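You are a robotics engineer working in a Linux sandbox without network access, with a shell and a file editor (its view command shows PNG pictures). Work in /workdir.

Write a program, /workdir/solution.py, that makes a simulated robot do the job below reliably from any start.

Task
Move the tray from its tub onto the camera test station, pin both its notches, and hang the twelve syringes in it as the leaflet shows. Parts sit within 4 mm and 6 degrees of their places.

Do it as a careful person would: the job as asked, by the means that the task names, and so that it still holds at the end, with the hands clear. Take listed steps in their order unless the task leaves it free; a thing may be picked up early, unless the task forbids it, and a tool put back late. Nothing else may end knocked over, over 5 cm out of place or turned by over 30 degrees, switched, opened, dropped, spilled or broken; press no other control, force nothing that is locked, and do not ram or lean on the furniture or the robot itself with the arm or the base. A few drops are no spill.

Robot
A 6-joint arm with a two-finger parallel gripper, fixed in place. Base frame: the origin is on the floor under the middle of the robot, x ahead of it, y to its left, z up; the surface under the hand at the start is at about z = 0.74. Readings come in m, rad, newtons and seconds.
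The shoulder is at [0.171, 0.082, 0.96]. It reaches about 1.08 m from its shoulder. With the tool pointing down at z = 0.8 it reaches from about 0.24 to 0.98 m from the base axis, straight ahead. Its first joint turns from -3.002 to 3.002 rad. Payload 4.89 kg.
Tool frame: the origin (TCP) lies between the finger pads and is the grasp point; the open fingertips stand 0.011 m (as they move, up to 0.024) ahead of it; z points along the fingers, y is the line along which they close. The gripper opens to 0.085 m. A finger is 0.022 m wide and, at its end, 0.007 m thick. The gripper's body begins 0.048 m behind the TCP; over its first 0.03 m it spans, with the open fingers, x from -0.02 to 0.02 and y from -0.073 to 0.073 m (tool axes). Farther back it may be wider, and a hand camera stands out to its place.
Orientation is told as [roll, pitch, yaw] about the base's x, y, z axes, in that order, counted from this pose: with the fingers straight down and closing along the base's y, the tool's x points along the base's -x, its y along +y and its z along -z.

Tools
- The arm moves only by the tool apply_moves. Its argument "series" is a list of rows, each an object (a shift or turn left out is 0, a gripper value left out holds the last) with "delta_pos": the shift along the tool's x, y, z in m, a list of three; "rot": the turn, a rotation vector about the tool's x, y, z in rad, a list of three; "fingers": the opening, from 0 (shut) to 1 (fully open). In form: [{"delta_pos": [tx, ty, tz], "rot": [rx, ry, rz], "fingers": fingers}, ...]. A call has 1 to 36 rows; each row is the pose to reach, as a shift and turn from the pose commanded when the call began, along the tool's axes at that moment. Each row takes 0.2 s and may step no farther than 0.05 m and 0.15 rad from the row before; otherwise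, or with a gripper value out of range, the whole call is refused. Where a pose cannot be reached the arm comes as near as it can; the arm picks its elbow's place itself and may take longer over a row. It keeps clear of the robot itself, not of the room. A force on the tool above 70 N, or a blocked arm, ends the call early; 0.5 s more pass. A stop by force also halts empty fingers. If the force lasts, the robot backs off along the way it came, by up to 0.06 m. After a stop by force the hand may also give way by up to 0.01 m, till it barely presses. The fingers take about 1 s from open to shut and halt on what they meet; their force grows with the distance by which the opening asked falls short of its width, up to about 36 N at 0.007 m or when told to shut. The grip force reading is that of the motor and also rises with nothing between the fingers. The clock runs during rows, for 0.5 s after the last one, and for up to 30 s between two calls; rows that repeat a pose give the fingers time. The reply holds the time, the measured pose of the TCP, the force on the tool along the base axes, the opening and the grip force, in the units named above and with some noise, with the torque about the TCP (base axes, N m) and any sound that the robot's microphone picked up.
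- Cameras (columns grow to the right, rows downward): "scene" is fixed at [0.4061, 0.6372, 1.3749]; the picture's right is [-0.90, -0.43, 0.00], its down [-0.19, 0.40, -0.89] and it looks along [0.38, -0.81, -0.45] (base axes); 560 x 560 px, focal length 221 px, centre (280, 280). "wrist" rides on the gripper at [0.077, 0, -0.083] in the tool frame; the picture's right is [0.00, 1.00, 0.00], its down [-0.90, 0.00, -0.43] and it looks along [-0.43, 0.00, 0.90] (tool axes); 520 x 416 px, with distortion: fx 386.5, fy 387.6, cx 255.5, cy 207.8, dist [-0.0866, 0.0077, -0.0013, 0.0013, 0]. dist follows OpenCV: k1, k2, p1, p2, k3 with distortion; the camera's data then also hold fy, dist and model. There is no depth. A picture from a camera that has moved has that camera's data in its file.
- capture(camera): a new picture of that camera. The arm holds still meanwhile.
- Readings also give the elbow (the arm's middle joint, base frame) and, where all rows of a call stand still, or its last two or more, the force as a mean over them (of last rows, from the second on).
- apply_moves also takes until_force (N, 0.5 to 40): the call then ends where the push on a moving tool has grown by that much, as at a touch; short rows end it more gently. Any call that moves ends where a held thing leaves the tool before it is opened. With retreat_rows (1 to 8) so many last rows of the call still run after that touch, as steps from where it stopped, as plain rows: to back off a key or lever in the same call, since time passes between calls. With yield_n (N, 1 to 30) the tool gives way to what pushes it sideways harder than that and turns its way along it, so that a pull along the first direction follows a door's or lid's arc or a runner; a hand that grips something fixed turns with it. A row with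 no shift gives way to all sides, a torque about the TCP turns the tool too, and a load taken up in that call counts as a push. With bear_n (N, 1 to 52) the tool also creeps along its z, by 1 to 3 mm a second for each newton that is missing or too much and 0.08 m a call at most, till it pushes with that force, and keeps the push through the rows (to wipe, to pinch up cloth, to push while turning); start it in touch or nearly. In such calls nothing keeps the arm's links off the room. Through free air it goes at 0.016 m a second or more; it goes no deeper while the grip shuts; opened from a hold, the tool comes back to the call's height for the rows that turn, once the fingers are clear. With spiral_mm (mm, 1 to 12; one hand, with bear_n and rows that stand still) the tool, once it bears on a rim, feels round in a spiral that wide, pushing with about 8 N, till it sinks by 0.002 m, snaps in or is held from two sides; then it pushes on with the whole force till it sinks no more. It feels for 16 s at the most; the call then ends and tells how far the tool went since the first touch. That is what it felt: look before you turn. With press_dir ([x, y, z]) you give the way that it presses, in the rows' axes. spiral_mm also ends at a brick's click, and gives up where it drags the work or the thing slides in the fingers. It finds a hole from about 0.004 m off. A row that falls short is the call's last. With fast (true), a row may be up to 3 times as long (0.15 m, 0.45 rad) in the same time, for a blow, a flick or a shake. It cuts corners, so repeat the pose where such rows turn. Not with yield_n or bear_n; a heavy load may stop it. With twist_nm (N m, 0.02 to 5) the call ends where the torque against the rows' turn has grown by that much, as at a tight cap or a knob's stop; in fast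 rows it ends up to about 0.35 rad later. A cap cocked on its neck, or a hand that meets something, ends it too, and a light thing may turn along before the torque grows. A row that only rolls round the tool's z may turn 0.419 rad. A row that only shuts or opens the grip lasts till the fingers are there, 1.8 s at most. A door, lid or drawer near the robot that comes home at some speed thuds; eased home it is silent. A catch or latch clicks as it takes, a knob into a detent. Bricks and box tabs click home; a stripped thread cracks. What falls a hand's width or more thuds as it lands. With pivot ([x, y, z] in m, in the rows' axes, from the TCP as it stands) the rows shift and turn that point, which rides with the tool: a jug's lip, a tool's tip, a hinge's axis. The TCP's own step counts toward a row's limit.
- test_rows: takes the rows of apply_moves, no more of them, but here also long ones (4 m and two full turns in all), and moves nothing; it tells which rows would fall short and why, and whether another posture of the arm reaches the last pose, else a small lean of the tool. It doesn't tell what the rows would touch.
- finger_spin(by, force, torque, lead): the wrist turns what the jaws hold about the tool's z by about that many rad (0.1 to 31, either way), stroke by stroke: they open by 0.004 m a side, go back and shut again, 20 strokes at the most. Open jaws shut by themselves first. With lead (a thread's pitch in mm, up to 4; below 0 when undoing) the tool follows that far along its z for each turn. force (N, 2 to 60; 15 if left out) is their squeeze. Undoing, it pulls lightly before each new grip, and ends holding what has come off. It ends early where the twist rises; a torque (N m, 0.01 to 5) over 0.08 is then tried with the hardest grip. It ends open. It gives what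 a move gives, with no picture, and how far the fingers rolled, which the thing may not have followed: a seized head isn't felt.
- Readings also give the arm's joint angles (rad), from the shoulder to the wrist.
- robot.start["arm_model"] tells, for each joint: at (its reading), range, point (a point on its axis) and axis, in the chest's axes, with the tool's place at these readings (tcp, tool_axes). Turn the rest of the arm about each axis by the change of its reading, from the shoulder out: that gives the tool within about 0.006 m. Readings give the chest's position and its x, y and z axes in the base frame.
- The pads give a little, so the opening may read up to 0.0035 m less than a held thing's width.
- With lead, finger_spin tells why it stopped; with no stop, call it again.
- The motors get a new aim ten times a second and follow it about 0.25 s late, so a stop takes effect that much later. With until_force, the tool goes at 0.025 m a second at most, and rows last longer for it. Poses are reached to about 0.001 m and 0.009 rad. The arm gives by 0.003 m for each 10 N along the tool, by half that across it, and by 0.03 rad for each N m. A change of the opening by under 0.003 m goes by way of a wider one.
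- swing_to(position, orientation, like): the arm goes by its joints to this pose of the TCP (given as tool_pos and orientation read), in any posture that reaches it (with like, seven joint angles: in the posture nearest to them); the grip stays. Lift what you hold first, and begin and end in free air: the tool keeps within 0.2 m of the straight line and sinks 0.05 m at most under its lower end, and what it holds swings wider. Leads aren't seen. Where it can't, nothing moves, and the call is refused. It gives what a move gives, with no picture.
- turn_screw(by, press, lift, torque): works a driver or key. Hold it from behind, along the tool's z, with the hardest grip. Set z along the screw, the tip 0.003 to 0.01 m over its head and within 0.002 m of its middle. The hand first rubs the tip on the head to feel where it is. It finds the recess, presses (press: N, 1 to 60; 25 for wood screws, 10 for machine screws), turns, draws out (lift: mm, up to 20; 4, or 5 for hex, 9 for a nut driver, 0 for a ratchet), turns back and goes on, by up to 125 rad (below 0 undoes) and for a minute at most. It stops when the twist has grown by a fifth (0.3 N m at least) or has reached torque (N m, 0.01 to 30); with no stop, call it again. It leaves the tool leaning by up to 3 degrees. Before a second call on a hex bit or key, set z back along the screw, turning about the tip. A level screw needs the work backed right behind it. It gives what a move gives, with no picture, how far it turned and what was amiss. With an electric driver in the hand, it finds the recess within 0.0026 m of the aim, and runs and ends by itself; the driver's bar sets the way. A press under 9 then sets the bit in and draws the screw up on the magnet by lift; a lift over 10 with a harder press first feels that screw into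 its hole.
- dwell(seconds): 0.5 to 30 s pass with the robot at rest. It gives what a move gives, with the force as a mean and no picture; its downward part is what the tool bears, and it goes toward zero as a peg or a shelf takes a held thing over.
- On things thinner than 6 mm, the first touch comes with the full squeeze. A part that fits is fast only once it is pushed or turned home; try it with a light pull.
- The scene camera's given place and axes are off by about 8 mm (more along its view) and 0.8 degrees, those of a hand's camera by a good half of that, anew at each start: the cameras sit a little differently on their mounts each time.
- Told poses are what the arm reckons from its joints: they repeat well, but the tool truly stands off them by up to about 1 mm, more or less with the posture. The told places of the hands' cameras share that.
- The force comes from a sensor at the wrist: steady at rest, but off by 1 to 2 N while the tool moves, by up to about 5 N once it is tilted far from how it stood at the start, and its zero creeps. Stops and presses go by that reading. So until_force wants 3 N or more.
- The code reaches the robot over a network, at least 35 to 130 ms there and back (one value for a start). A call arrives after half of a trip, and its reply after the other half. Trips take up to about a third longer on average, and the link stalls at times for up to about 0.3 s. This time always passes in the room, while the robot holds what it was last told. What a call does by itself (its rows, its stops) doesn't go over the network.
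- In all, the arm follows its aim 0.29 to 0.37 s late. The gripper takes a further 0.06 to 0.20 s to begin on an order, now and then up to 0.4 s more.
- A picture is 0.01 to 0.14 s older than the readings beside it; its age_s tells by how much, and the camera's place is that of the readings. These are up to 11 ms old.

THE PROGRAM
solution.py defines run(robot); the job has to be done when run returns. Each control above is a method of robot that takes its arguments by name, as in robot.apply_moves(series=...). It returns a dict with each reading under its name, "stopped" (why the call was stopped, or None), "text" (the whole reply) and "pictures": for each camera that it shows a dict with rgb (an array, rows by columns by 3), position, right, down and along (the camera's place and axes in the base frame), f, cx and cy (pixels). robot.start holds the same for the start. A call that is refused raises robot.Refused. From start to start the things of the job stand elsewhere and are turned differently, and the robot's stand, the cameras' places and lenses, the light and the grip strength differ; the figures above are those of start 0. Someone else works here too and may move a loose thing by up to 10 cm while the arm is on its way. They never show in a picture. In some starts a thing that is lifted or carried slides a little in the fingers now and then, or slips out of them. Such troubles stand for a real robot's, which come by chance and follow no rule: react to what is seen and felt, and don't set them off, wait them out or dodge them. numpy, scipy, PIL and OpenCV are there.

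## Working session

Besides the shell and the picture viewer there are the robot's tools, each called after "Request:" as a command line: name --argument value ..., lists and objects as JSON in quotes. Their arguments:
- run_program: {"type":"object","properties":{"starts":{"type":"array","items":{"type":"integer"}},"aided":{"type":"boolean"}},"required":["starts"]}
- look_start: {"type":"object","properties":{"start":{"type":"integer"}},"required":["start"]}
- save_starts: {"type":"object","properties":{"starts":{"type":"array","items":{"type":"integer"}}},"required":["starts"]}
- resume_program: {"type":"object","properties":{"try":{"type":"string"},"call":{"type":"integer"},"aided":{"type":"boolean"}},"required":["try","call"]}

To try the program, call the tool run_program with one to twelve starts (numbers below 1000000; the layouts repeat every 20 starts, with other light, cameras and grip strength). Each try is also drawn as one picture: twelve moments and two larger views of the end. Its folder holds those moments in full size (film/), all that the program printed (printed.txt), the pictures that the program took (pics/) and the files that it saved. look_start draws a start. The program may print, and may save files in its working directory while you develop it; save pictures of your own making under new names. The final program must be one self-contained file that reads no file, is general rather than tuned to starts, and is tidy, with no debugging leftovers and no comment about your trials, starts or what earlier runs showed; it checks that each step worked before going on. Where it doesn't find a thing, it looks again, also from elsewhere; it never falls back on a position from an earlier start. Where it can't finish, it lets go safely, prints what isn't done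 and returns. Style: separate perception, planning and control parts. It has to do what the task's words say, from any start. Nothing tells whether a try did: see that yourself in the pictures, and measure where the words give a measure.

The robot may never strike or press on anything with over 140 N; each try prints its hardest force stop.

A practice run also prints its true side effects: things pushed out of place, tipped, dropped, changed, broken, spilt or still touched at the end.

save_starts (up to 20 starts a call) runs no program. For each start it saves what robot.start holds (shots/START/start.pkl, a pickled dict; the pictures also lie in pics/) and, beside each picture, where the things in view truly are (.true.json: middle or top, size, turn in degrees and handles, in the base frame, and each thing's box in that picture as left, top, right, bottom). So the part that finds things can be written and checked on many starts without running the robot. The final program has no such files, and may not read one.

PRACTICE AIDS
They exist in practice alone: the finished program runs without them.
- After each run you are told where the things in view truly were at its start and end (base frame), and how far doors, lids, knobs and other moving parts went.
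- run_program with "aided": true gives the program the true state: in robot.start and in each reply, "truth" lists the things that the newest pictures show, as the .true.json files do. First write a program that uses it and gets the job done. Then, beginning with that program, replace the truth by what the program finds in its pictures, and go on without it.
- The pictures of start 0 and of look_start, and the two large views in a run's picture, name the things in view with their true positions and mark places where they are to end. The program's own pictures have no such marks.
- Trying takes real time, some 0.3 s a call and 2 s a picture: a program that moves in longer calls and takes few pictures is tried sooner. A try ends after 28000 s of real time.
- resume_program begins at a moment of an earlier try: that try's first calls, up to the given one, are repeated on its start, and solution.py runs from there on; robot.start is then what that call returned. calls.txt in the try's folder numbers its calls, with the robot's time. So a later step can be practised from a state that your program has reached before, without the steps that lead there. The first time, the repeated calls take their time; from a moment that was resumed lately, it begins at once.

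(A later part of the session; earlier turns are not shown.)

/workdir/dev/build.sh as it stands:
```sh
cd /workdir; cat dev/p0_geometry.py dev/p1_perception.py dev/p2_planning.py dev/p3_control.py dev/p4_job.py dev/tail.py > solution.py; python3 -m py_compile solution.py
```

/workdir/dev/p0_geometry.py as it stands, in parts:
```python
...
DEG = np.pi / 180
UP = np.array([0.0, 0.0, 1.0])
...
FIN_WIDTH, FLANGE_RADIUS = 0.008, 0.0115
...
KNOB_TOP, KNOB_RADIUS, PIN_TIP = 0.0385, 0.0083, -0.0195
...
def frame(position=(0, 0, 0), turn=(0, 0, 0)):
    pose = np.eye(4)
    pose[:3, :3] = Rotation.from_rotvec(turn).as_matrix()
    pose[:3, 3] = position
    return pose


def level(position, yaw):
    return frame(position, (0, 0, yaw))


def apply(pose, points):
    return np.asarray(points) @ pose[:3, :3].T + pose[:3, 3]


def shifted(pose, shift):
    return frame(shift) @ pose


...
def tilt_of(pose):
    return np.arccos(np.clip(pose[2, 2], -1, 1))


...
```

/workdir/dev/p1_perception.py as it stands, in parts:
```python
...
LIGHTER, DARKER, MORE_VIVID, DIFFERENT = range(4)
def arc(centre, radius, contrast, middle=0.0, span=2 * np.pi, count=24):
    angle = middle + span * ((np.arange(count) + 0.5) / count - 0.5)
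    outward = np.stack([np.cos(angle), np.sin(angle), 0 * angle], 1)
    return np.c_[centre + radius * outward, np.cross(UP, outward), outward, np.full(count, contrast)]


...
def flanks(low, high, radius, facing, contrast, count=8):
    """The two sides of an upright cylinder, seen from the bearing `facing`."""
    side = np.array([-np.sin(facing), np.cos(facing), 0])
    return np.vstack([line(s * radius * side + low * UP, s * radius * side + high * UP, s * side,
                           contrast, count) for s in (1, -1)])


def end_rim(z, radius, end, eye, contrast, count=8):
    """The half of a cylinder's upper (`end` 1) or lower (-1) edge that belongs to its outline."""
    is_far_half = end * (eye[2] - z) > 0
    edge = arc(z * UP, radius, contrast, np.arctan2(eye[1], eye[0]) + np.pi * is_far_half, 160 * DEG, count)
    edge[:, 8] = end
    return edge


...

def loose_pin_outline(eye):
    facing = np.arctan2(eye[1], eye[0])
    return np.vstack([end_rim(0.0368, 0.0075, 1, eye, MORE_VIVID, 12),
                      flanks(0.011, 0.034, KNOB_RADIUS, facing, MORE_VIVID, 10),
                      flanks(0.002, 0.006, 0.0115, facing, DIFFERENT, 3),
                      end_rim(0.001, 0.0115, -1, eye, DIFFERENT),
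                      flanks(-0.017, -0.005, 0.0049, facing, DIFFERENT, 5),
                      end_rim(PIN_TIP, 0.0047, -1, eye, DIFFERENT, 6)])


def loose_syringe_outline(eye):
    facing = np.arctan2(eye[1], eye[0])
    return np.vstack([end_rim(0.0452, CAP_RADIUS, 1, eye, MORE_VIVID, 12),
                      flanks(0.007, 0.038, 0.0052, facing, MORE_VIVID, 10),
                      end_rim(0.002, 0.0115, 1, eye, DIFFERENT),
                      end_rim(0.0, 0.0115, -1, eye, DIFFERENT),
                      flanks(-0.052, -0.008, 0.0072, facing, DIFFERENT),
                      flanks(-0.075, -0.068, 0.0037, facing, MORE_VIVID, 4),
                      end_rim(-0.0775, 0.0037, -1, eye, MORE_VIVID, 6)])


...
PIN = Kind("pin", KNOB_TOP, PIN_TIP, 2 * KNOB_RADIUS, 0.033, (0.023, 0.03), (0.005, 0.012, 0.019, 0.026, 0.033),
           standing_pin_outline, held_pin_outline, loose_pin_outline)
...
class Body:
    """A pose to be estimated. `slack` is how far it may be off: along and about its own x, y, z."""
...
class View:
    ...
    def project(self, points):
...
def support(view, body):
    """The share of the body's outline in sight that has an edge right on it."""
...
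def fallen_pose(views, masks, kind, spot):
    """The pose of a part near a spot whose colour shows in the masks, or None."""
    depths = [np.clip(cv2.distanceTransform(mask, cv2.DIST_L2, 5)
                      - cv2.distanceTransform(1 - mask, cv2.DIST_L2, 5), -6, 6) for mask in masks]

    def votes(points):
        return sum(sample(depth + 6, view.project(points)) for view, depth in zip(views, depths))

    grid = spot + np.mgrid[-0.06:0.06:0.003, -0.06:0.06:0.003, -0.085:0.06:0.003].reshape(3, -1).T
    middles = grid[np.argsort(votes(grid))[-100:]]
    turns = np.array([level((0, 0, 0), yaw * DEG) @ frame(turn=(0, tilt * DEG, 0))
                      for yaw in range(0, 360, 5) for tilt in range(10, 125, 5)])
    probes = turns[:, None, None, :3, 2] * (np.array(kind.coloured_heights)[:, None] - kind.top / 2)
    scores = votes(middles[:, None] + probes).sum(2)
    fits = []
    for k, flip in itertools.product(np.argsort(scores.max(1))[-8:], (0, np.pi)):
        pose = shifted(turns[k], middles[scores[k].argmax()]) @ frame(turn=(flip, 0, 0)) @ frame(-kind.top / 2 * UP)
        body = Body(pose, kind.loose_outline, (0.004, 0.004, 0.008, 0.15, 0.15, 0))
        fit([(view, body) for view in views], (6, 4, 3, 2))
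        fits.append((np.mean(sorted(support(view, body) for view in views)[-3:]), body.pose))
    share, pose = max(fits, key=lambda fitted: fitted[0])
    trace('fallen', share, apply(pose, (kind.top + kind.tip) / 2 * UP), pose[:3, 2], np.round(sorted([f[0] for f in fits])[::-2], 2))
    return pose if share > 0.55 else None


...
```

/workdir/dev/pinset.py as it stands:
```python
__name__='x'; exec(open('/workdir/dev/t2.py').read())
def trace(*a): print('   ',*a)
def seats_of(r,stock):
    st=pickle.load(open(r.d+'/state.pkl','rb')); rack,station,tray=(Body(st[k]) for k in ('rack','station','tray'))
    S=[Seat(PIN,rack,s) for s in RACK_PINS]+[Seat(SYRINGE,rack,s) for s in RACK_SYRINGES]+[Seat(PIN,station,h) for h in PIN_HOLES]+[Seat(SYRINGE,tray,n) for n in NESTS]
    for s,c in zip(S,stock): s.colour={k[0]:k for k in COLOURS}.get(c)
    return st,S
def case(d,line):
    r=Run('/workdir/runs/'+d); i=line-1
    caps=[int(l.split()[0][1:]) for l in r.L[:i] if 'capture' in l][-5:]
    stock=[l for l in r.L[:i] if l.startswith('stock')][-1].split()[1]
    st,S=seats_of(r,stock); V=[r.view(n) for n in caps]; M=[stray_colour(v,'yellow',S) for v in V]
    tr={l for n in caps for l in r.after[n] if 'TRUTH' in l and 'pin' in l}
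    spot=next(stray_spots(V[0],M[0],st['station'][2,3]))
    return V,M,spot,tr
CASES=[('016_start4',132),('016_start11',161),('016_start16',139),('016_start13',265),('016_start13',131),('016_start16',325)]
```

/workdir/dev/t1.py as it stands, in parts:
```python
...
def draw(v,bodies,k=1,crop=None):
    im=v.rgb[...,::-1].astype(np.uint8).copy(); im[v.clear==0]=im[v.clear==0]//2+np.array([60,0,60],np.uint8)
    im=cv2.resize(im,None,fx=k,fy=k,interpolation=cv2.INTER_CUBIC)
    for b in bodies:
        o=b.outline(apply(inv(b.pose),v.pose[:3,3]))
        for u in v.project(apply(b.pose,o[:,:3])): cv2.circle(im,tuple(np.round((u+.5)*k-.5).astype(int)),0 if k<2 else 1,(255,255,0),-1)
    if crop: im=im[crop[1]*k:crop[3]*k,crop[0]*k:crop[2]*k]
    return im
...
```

View /workdir/tmp/m.png

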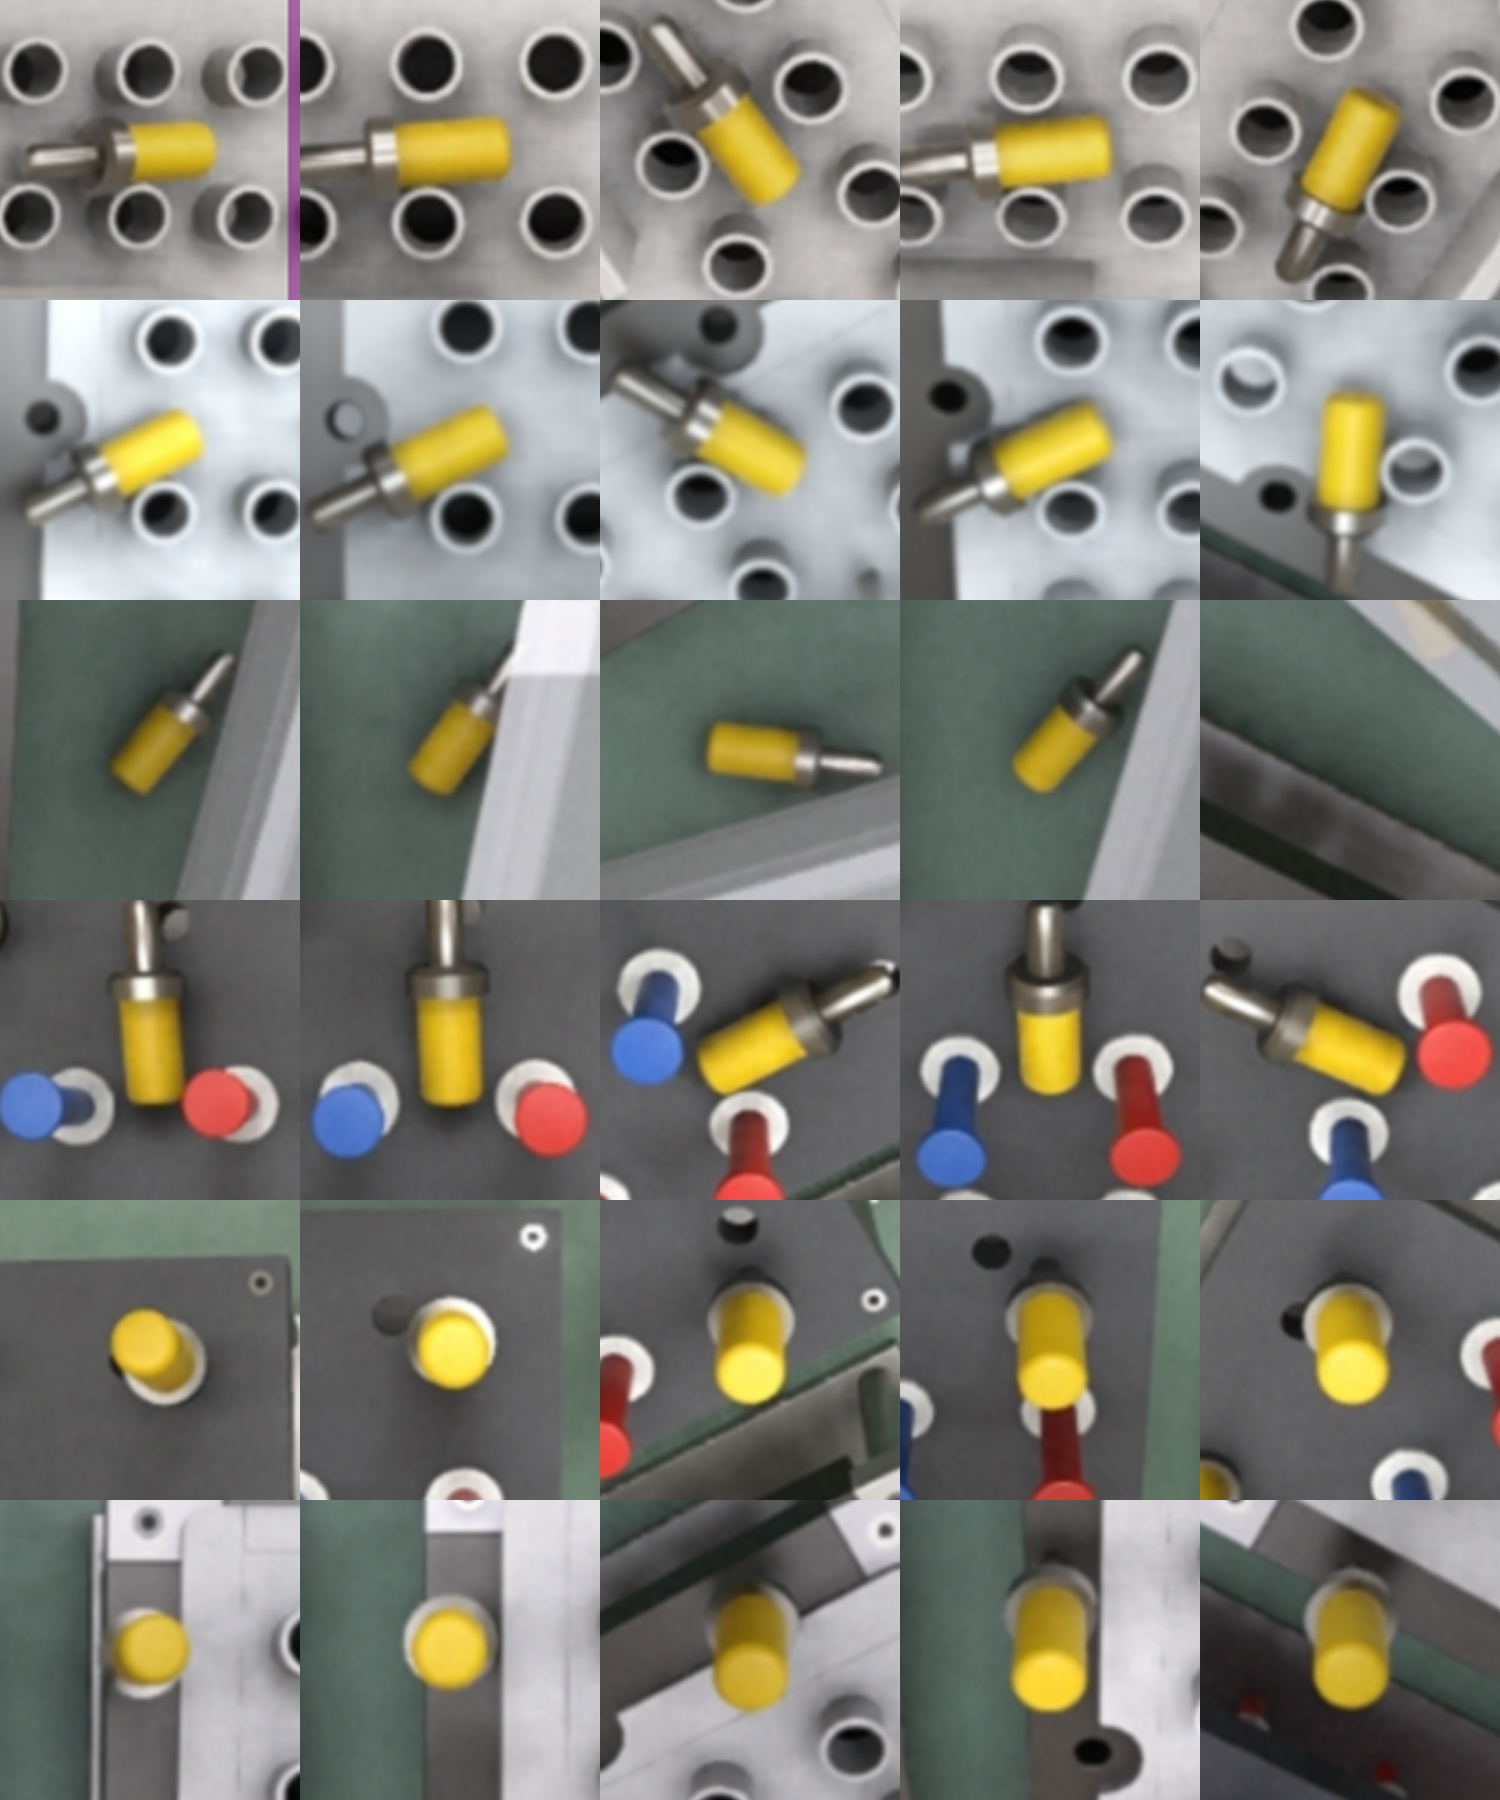

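```bash
cd /workdir; python3 - <<'EOF'
p='dev/p1_perception.py'; s=open(p).read()
old=s[s.index("def loose_pin_outline(eye):"):s.index("def loose_syringe_outline(eye):")]
new='''def knob_foot(eye):
    """Where a pin's knob meets its collar, or goes out of sight behind it."""
    if eye[2] > 0.007:
        return end_rim(0.007, KNOB_RADIUS, -1, eye, MORE_VIVID, 12)
    edge = arc(0.007 * UP, FLANGE_RADIUS, MORE_VIVID, np.arctan2(eye[1], eye[0]), 80 * DEG, 12)
    edge[:, 6:9] = -UP
    return edge


def loose_pin_outline(eye):
    facing = np.arctan2(eye[1], eye[0])
    return np.vstack([end_rim(0.0368, 0.0075, 1, eye, MORE_VIVID, 12),
                      flanks(0.011, 0.034, KNOB_RADIUS, facing, MORE_VIVID, 10),
                      knob_foot(eye),
                      flanks(0.002, 0.006, 0.0115, facing, DIFFERENT, 3),
                      end_rim(0.001, 0.0115, -1, eye, DIFFERENT),
                      flanks(-0.017, -0.005, 0.0049, facing, DIFFERENT, 5),
                      end_rim(PIN_TIP, 0.0047, -1, eye, DIFFERENT, 6)])


'''
s=s.replace(old,new)
old=s[s.index("    turns = np.array([level((0, 0, 0), yaw * DEG)"):s.index("        body = Body(pose, kind.loose_outline")]
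new='''    fits = []
    for yaw, tilt in itertools.product(range(0, 360, 30), range(5, 125, 30)):
        turns = np.array([level((0, 0, 0), (yaw + a) * DEG) @ frame(turn=(0, (tilt + b) * DEG, 0))
                          for a in range(0, 30, 5) for b in range(0, 30, 5)])
        probes = turns[:, None, None, :3, 2] * (np.array(kind.coloured_heights)[:, None] - kind.top / 2)
        scores = votes(middles[:, None] + probes).sum(2)
        turn, middle = np.unravel_index(scores.argmax(), scores.shape)
        pose = shifted(turns[turn], middles[middle]) @ frame(-kind.top / 2 * UP)
'''
s=s.replace(old,new); open(p,'w').write(s)
EOF
cat > dev/tpin.py <<'EOF'
exec(open('/workdir/dev/pinset.py').read())
L=[]
for d,n in CASES:
    V,M,spot,tr=case(d,n); print(d,[t[:60] for t in tr]); t=time.time()
    pose=fallen_pose(V,M,PIN,spot); print('   ',time.time()-t)
    if pose is None: continue
    b=Body(pose,loose_pin_outline); row=[]; print('    ',[round(support(v,b),2) for v in V], tilt_of(pose)/DEG)
    for v in V:
        c=np.clip(v.project(apply(pose,(0,0,0.01))),(50,50),(470,366)).astype(int)
        row.append(draw(v,[b],3,(c[0]-50,c[1]-50,c[0]+50,c[1]+50)))
    L.append(np.hstack(row))
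cv2.imwrite('/workdir/tmp/m.png',np.vstack(L))
EOF
python3 dev/tpin.py
```

```text
016_start4 ["TRUTH locating pin [ 0.63  -0.086  0.841] -45.0 96 {'size': "]
    fallen 0.5135135135135135 [ 0.6434 -0.0751  0.8264] [-0.0488  0.214   0.9756] [0.51 0.5  0.49 0.44 0.42 0.41 0.41 0.39 0.39 0.37 0.37 0.36 0.36 0.35 0.34 0.33 0.32 0.32 0.3  0.29 0.28 0.27 0.26 0.24]
    2.6497912406921387
016_start11 ["TRUTH locating pin [ 0.698 -0.312  0.841] 160.0 96 {'size': "]
    fallen 0.7117117117117117 [ 0.6956 -0.3104  0.8447] [ 0.4028  0.8676 -0.2917] [0.71 0.58 0.52 0.51 0.5  0.48 0.45 0.45 0.44 0.44 0.43 0.42 0.39 0.38 0.36 0.32 0.32 0.3  0.28 0.26 0.24 0.22 0.21 0.19]
    2.6237993240356445
     [np.float64(0.58), np.float64(0.49), np.float64(0.7), np.float64(0.85), np.float64(0.57)] 106.9608516195868
016_start16 ["TRUTH locating pin [0.604 0.094 0.751] 52.0 96 {'size': [0.0"]
    fallen 0.6441441441441441 [0.6056 0.0952 0.7519] [ 0.7482 -0.6283 -0.2133] [0.64 0.57 0.55 0.55 0.54 0.52 0.51 0.5  0.49 0.48 0.47 0.45 0.4  0.4  0.4  0.38 0.38 0.36 0.34 0.26 0.22 0.2  0.15 0.15]
    2.609501361846924
     [np.float64(0.69), np.float64(0.61), np.float64(0.64), np.float64(0.61), np.float64(0.58)] 102.31479023274301
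016_start13 ["TRUTH locating pin [ 0.527 -0.343  0.843] -131.0 96 {'size':"]
    fallen 0.7387387387387387 [ 0.5284 -0.3423  0.8439] [ 0.6485 -0.7475 -0.1442] [0.74 0.53 0.51 0.47 0.46 0.45 0.45 0.43 0.43 0.41 0.38 0.37 0.35 0.34 0.32 0.3  0.29 0.28 0.26 0.25 0.21 0.2  0.19 0.14]
    2.642411231994629
     [np.float64(0.76), np.float64(0.72), np.float64(0.61), np.float64(0.59), np.float64(0.74)] 98.29259212851238
016_start13 ['TRUTH locating pin [ 0.527 -0.314  0.861] 46.0 0']
    fallen 0.8603603603603603 [ 0.5266 -0.3142  0.8628] [-0.0067  0.0056  1.    ] [0.86 0.86 0.85 0.85 0.85 0.84 0.47 0.41 0.39 0.34 0.33 0.32 0.29 0.28 0.25 0.24 0.23 0.22 0.19 0.19 0.18 0.16 0.14 0.14]
    2.5665831565856934
     [np.float64(0.72), np.float64(0.84), np.float64(0.82), np.float64(0.92), np.float64(0.78)] 0.4997913593118457
016_start16 ["TRUTH locating pin [0.604 0.094 0.751] 52.0 96 {'size': [0.0", 'TRUTH locating pin [ 0.535 -0.257  0.854] 82.0 0']
    fallen 0.7927927927927928 [ 0.5351 -0.2564  0.8558] [-0.0076 -0.0066  0.9999] [0.79 0.78 0.78 0.78 0.78 0.77 0.34 0.32 0.3  0.29 0.27 0.26 0.26 0.26 0.24 0.23 0.22 0.21 0.2  0.2  0.2  0.19 0.18 0.14]
    2.613306999206543
     [np.float64(0.68), np.float64(0.66), np.float64(0.77), np.float64(0.84), np.float64(0.77)] 0.575841229395989
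```

View /workdir/tmp/m.png

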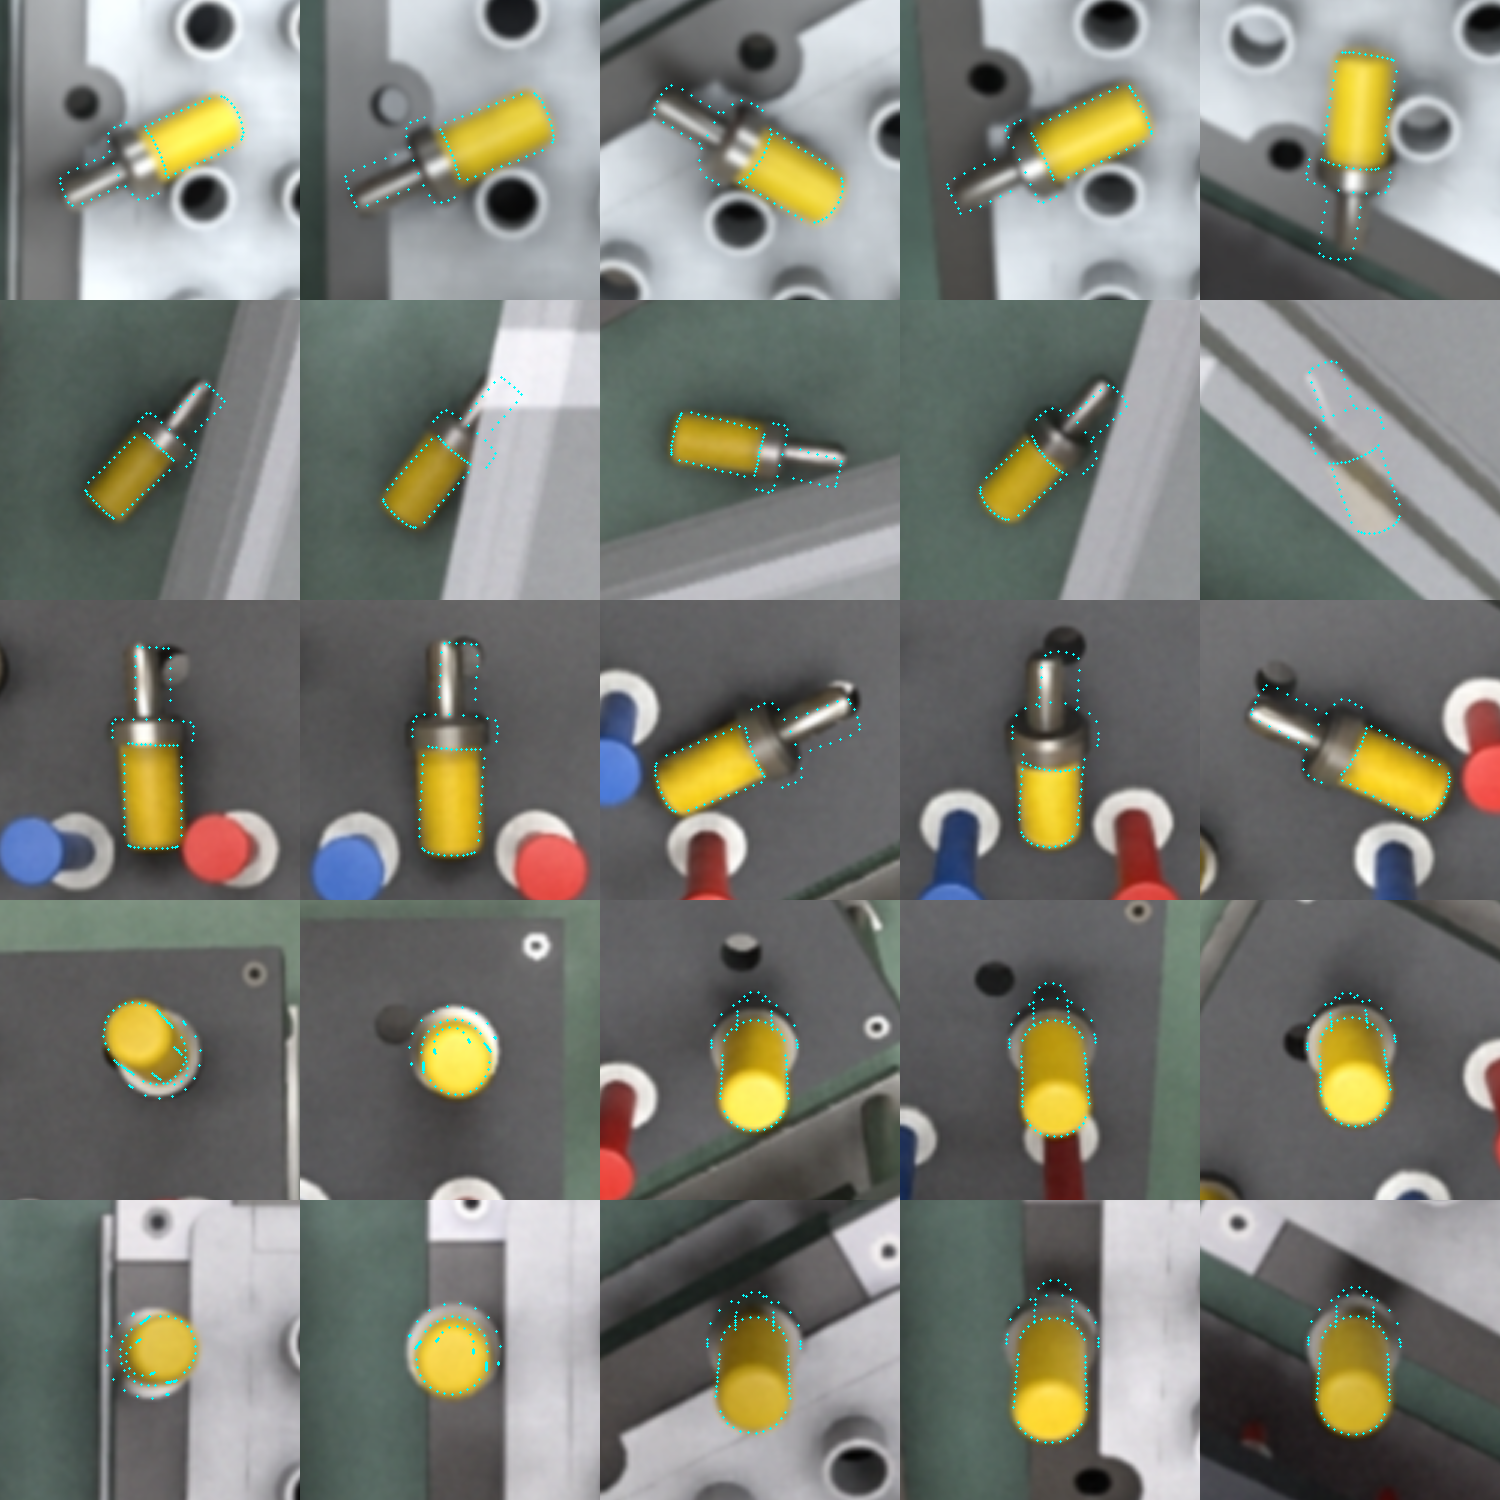

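```bash
cd /workdir; python3 - <<'EOF'
p='dev/p1_perception.py'; s=open(p).read()
s=s.replace('''                      knob_foot(eye),
                      flanks(0.002, 0.006, 0.0115, facing, DIFFERENT, 3),
                      end_rim(0.001, 0.0115, -1, eye, DIFFERENT),
                      flanks(-0.017, -0.005, 0.0049, facing, DIFFERENT, 5),
                      end_rim(PIN_TIP, 0.0047, -1, eye, DIFFERENT, 6)])''','''                      knob_foot(eye),
                      end_rim(0.001, 0.0115, -1, eye, DIFFERENT, 10),
                      end_rim(PIN_TIP, 0.0035, -1, eye, DIFFERENT, 6)])''')
s=s.replace('''cv2.DIST_L2, 5), -6, 6) for mask in masks]''','''cv2.DIST_L2, 5), -6, 10) for mask in masks]''')
open(p,'w').write(s)
EOF
python3 dev/tpin.py; cp tmp/m.png tmp/m1.png; python3 dev/tfall.py | cut -c1-260
```

```text
016_start4 ["TRUTH locating pin [ 0.63  -0.086  0.841] -45.0 96 {'size': "]
    fallen 0.8666666666666667 [ 0.6317 -0.0846  0.842 ] [ 0.664   0.7317 -0.154 ] [0.87 0.64 0.54 0.54 0.52 0.5  0.49 0.48 0.47 0.46 0.44 0.43 0.41 0.41 0.39 0.39 0.37 0.33 0.3  0.29 0.28 0.27 0.25 0.2 ]
    2.1783125400543213
     [np.float64(0.45), np.float64(0.83), np.float64(0.87), np.float64(0.9), np.float64(0.77)] 98.85786759424485
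016_start11 ["TRUTH locating pin [ 0.698 -0.312  0.841] 160.0 96 {'size': "]
    fallen 0.8444444444444444 [ 0.697  -0.3112  0.8425] [ 0.3295  0.9187 -0.2176] [0.84 0.7  0.66 0.62 0.56 0.55 0.53 0.53 0.51 0.51 0.5  0.49 0.49 0.44 0.44 0.43 0.4  0.35 0.32 0.29 0.24 0.22 0.2  0.18]
    2.1493823528289795
     [np.float64(0.82), np.float64(0.83), np.float64(0.85), np.float64(0.85), np.float64(0.8)] 102.56632175288838
016_start16 ["TRUTH locating pin [0.604 0.094 0.751] 52.0 96 {'size': [0.0"]
    fallen 0.9277777777777777 [0.6049 0.094  0.7508] [ 0.8061 -0.568  -0.1663] [0.93 0.77 0.68 0.67 0.65 0.65 0.63 0.62 0.61 0.59 0.58 0.55 0.53 0.49 0.46 0.42 0.4  0.38 0.37 0.35 0.33 0.26 0.21 0.19]
    2.12819766998291
     [np.float64(0.93), np.float64(0.85), np.float64(0.93), np.float64(0.92), np.float64(0.63)] 99.57163283974641
016_start13 ["TRUTH locating pin [ 0.527 -0.343  0.843] -131.0 96 {'size':"]
    fallen 0.6277777777777778 [ 0.529  -0.3446  0.8428] [ 0.7095 -0.7043  0.0229] [0.63 0.59 0.58 0.56 0.55 0.53 0.52 0.51 0.51 0.49 0.48 0.47 0.46 0.43 0.41 0.37 0.34 0.33 0.33 0.27 0.24 0.22 0.19 0.16]
    2.180985450744629
     [np.float64(0.57), np.float64(0.67), np.float64(0.62), np.float64(0.53), np.float64(0.6)] 88.68509585598265
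016_start13 ['TRUTH locating pin [ 0.527 -0.314  0.861] 46.0 0']
    fallen 0.9111111111111111 [ 0.5264 -0.3142  0.8627] [0.007  0.0063 1.    ] [0.91 0.91 0.91 0.91 0.89 0.89 0.61 0.43 0.39 0.37 0.37 0.35 0.33 0.32 0.31 0.3  0.27 0.27 0.26 0.23 0.23 0.22 0.21 0.18]
    2.2677905559539795
     [np.float64(0.78), np.float64(0.95), np.float64(0.85), np.float64(0.93), np.float64(0.77)] 0.5372547802636141
016_start16 ['TRUTH locating pin [ 0.535 -0.257  0.854] 82.0 0', "TRUTH locating pin [0.604 0.094 0.751] 52.0 96 {'size': [0.0"]
    fallen 0.8666666666666666 [ 0.5352 -0.2565  0.8556] [-0.0139 -0.0034  0.9999] [0.87 0.87 0.87 0.86 0.86 0.86 0.43 0.36 0.33 0.33 0.32 0.31 0.29 0.28 0.27 0.26 0.26 0.24 0.24 0.22 0.22 0.21 0.19 0.16]
    2.30525279045105
     [np.float64(0.68), np.float64(0.73), np.float64(0.82), np.float64(0.85), np.float64(0.93)] 0.8209405753191268
0 NOTE injected drop syringe green 10 flat {"TRUTH green test syringe [ 0.818 -0.147  0.851] -19.0 87 {'size': [0.0"}
   spots [[0.841, -0.113, 0.824], [0.863, -0.095, 0.824], [0.848, -0.105, 0.824], [0.836, -0.117, 0.824], [0.848, -0.118, 0.824]]
    fallen 0.794871794871795 [ 0.8157 -0.1464  0.8513] [0.3967 0.9165 0.0509] [0.79 0.65 0.47 0.44 0.42 0.41 0.39 0.39 0.39 0.36 0.34 0.34 0.31 0.29 0.25 0.23 0.21 0.2  0.18 0.17 0.16 0.15 0.14 0.12]
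    3.9187490940093994
0 NOTE injected drop syringe blue 0 lift set()
   spots []
3 NOTE injected drop syringe red 7 flat {"TRUTH red test syringe [ 0.875 -0.218  0.75 ] 105.0 86 {'size': [0.023"}
   spots [[0.807, -0.208, 0.824], [0.758, -0.244, 0.824], [0.79, -0.21, 0.824], [0.81, -0.189, 0.824], [0.788, -0.188, 0.824]]
    fallen 0.8945868945868947 [ 0.8743 -0.2208  0.7504] [-0.9561 -0.2824  0.0782] [0.89 0.66 0.52 0.51 0.45 0.45 0.44 0.42 0.39 0.38 0.35 0.34 0.33 0.31 0.3  0.29 0.25 0.24 0.23 0.22 0.21 0.2  0.18 0.16]
    3.875105857849121
3 NOTE injected drop syringe green 3 flat {"TRUTH green test syringe [ 0.435 -0.287  0.842] 138.0 86 {'size': [0.0"}
   spots [[0.398, -0.321, 0.824], [0.472, -0.248, 0.824], [0.405, -0.318, 0.824], [0.476, -0.247, 0.824], [0.395, -0.329, 0.824], [0.471, -0.252, 0.824], [0.404, -0.328, 0.824], [0.477, -0.252, 0.824]]
    fallen 0.8888888888888888 [ 0.4335 -0.2875  0.8434] [-0.7056 -0.7057  0.0634] [0.89 0.88 0.44 0.41 0.4  0.38 0.36 0.35 0.35 0.34 0.32 0.29 0.29 0.28 0.24 0.22 0.18 0.13 0.12 0.11 0.11 0.1  0.1  0.06]
    3.8383665084838867
3 NOTE injected drop syringe blue 2 flat {"TRUTH blue test syringe [ 0.618 -0.256  0.75 ] -113.0 86 {'size': [0.0"}
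   spots [[0.628, -0.276, 0.824], [0.619, -0.281, 0.824], [0.639, -0.244, 0.824], [0.631, -0.259, 0.824], [0.611, -0.259, 0.824]]
    fallen 0.7435897435897436 [ 0.6173 -0.257   0.7509] [ 0.8979 -0.4345  0.0703] [0.74 0.55 0.46 0.41 0.41 0.39 0.38 0.38 0.38 0.37 0.33 0.32 0.32 0.29 0.28 0.26 0.25 0.24 0.22 0.2  0.2  0.18 0.18 0.15]
    4.308304071426392
7 NOTE injected drop syringe blue 10 flat {"TRUTH blue test syringe [ 0.871 -0.115  0.84 ] -44.0 86 {'size': [0.02"}
   spots [[0.912, -0.085, 0.824], [0.918, -0.079, 0.824], [0.907, -0.09, 0.824], [0.917, -0.088, 0.824]]
    fallen 0.8034188034188033 [ 0.8722 -0.1146  0.8419] [0.7009 0.7106 0.0622] [0.8  0.72 0.66 0.59 0.55 0.5  0.46 0.44 0.41 0.38 0.33 0.32 0.29 0.28 0.24 0.24 0.23 0.18 0.18 0.18 0.17 0.16 0.15 0.12]
    3.7934348583221436
7 NOTE injected drop syringe green 7 flat {"TRUTH green test syringe [ 0.679 -0.262  0.84 ] -50.0 79 {'size': [0.0"}
   spots [[0.646, -0.278, 0.824], [0.635, -0.293, 0.824], [0.728, -0.241, 0.824], [0.652, -0.277, 0.824], [0.649, -0.284, 0.824], [0.729, -0.24, 0.824], [0.645, -0.285, 0.824], [0.731, -0.239, 0.824], [0.637, -0.296, 0.824], [0.653, -0.286, 0.824], [0.64, -0.2
    fallen 0.935897435897436 [ 0.6798 -0.262   0.8407] [-0.8852 -0.4186  0.2029] [0.94 0.91 0.9  0.54 0.52 0.47 0.41 0.4  0.39 0.38 0.37 0.36 0.35 0.33 0.31 0.27 0.23 0.22 0.21 0.2  0.16 0.15 0.13 0.13]
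    4.163814306259155
7 NOTE injected drop syringe red 2 flat {"TRUTH red test syringe [ 0.715 -0.278  0.845] 81.0 74 {'size': [0.023,"}
   spots [[0.683, -0.266, 0.824], [0.724, -0.277, 0.824], [0.669, -0.289, 0.824], [0.712, -0.291, 0.824], [0.693, -0.263, 0.824], [0.675, -0.283, 0.824], [0.717, -0.287, 0.824], [0.768, -0.292, 0.824], [0.681, -0.277, 0.824], [0.723, -0.284, 0.824], [0.771, -0
    fallen 0.8889158227393521 [ 0.7154 -0.2782  0.8452] [-0.9356  0.211   0.2832] [0.89 0.65 0.58 0.5  0.47 0.46 0.45 0.4  0.38 0.36 0.35 0.3  0.29 0.29 0.29 0.28 0.26 0.25 0.25 0.24 0.24 0.21 0.19 0.16]
    4.1818907260894775
16 NOTE injected drop syringe blue 6 flat {"TRUTH blue test syringe [ 0.646 -0.216  0.84 ] 164.0 84 {'size': [0.02"}
   spots [[0.646, -0.162, 0.824], [0.653, -0.266, 0.824], [0.647, -0.178, 0.824], [0.653, -0.275, 0.824], [0.649, -0.147, 0.824], [0.655, -0.263, 0.824], [0.65, -0.173, 0.824], [0.655, -0.272, 0.824], [0.649, -0.163, 0.824], [0.655, -0.268, 0.824], [0.651, -0.
    fallen 0.831439393939394 [ 0.6462 -0.2157  0.8405] [-0.0877  0.9913  0.0978] [0.83 0.76 0.62 0.57 0.54 0.51 0.49 0.47 0.44 0.39 0.37 0.34 0.29 0.28 0.25 0.25 0.24 0.24 0.22 0.22 0.21 0.2  0.17 0.14]
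    4.249074220657349
```

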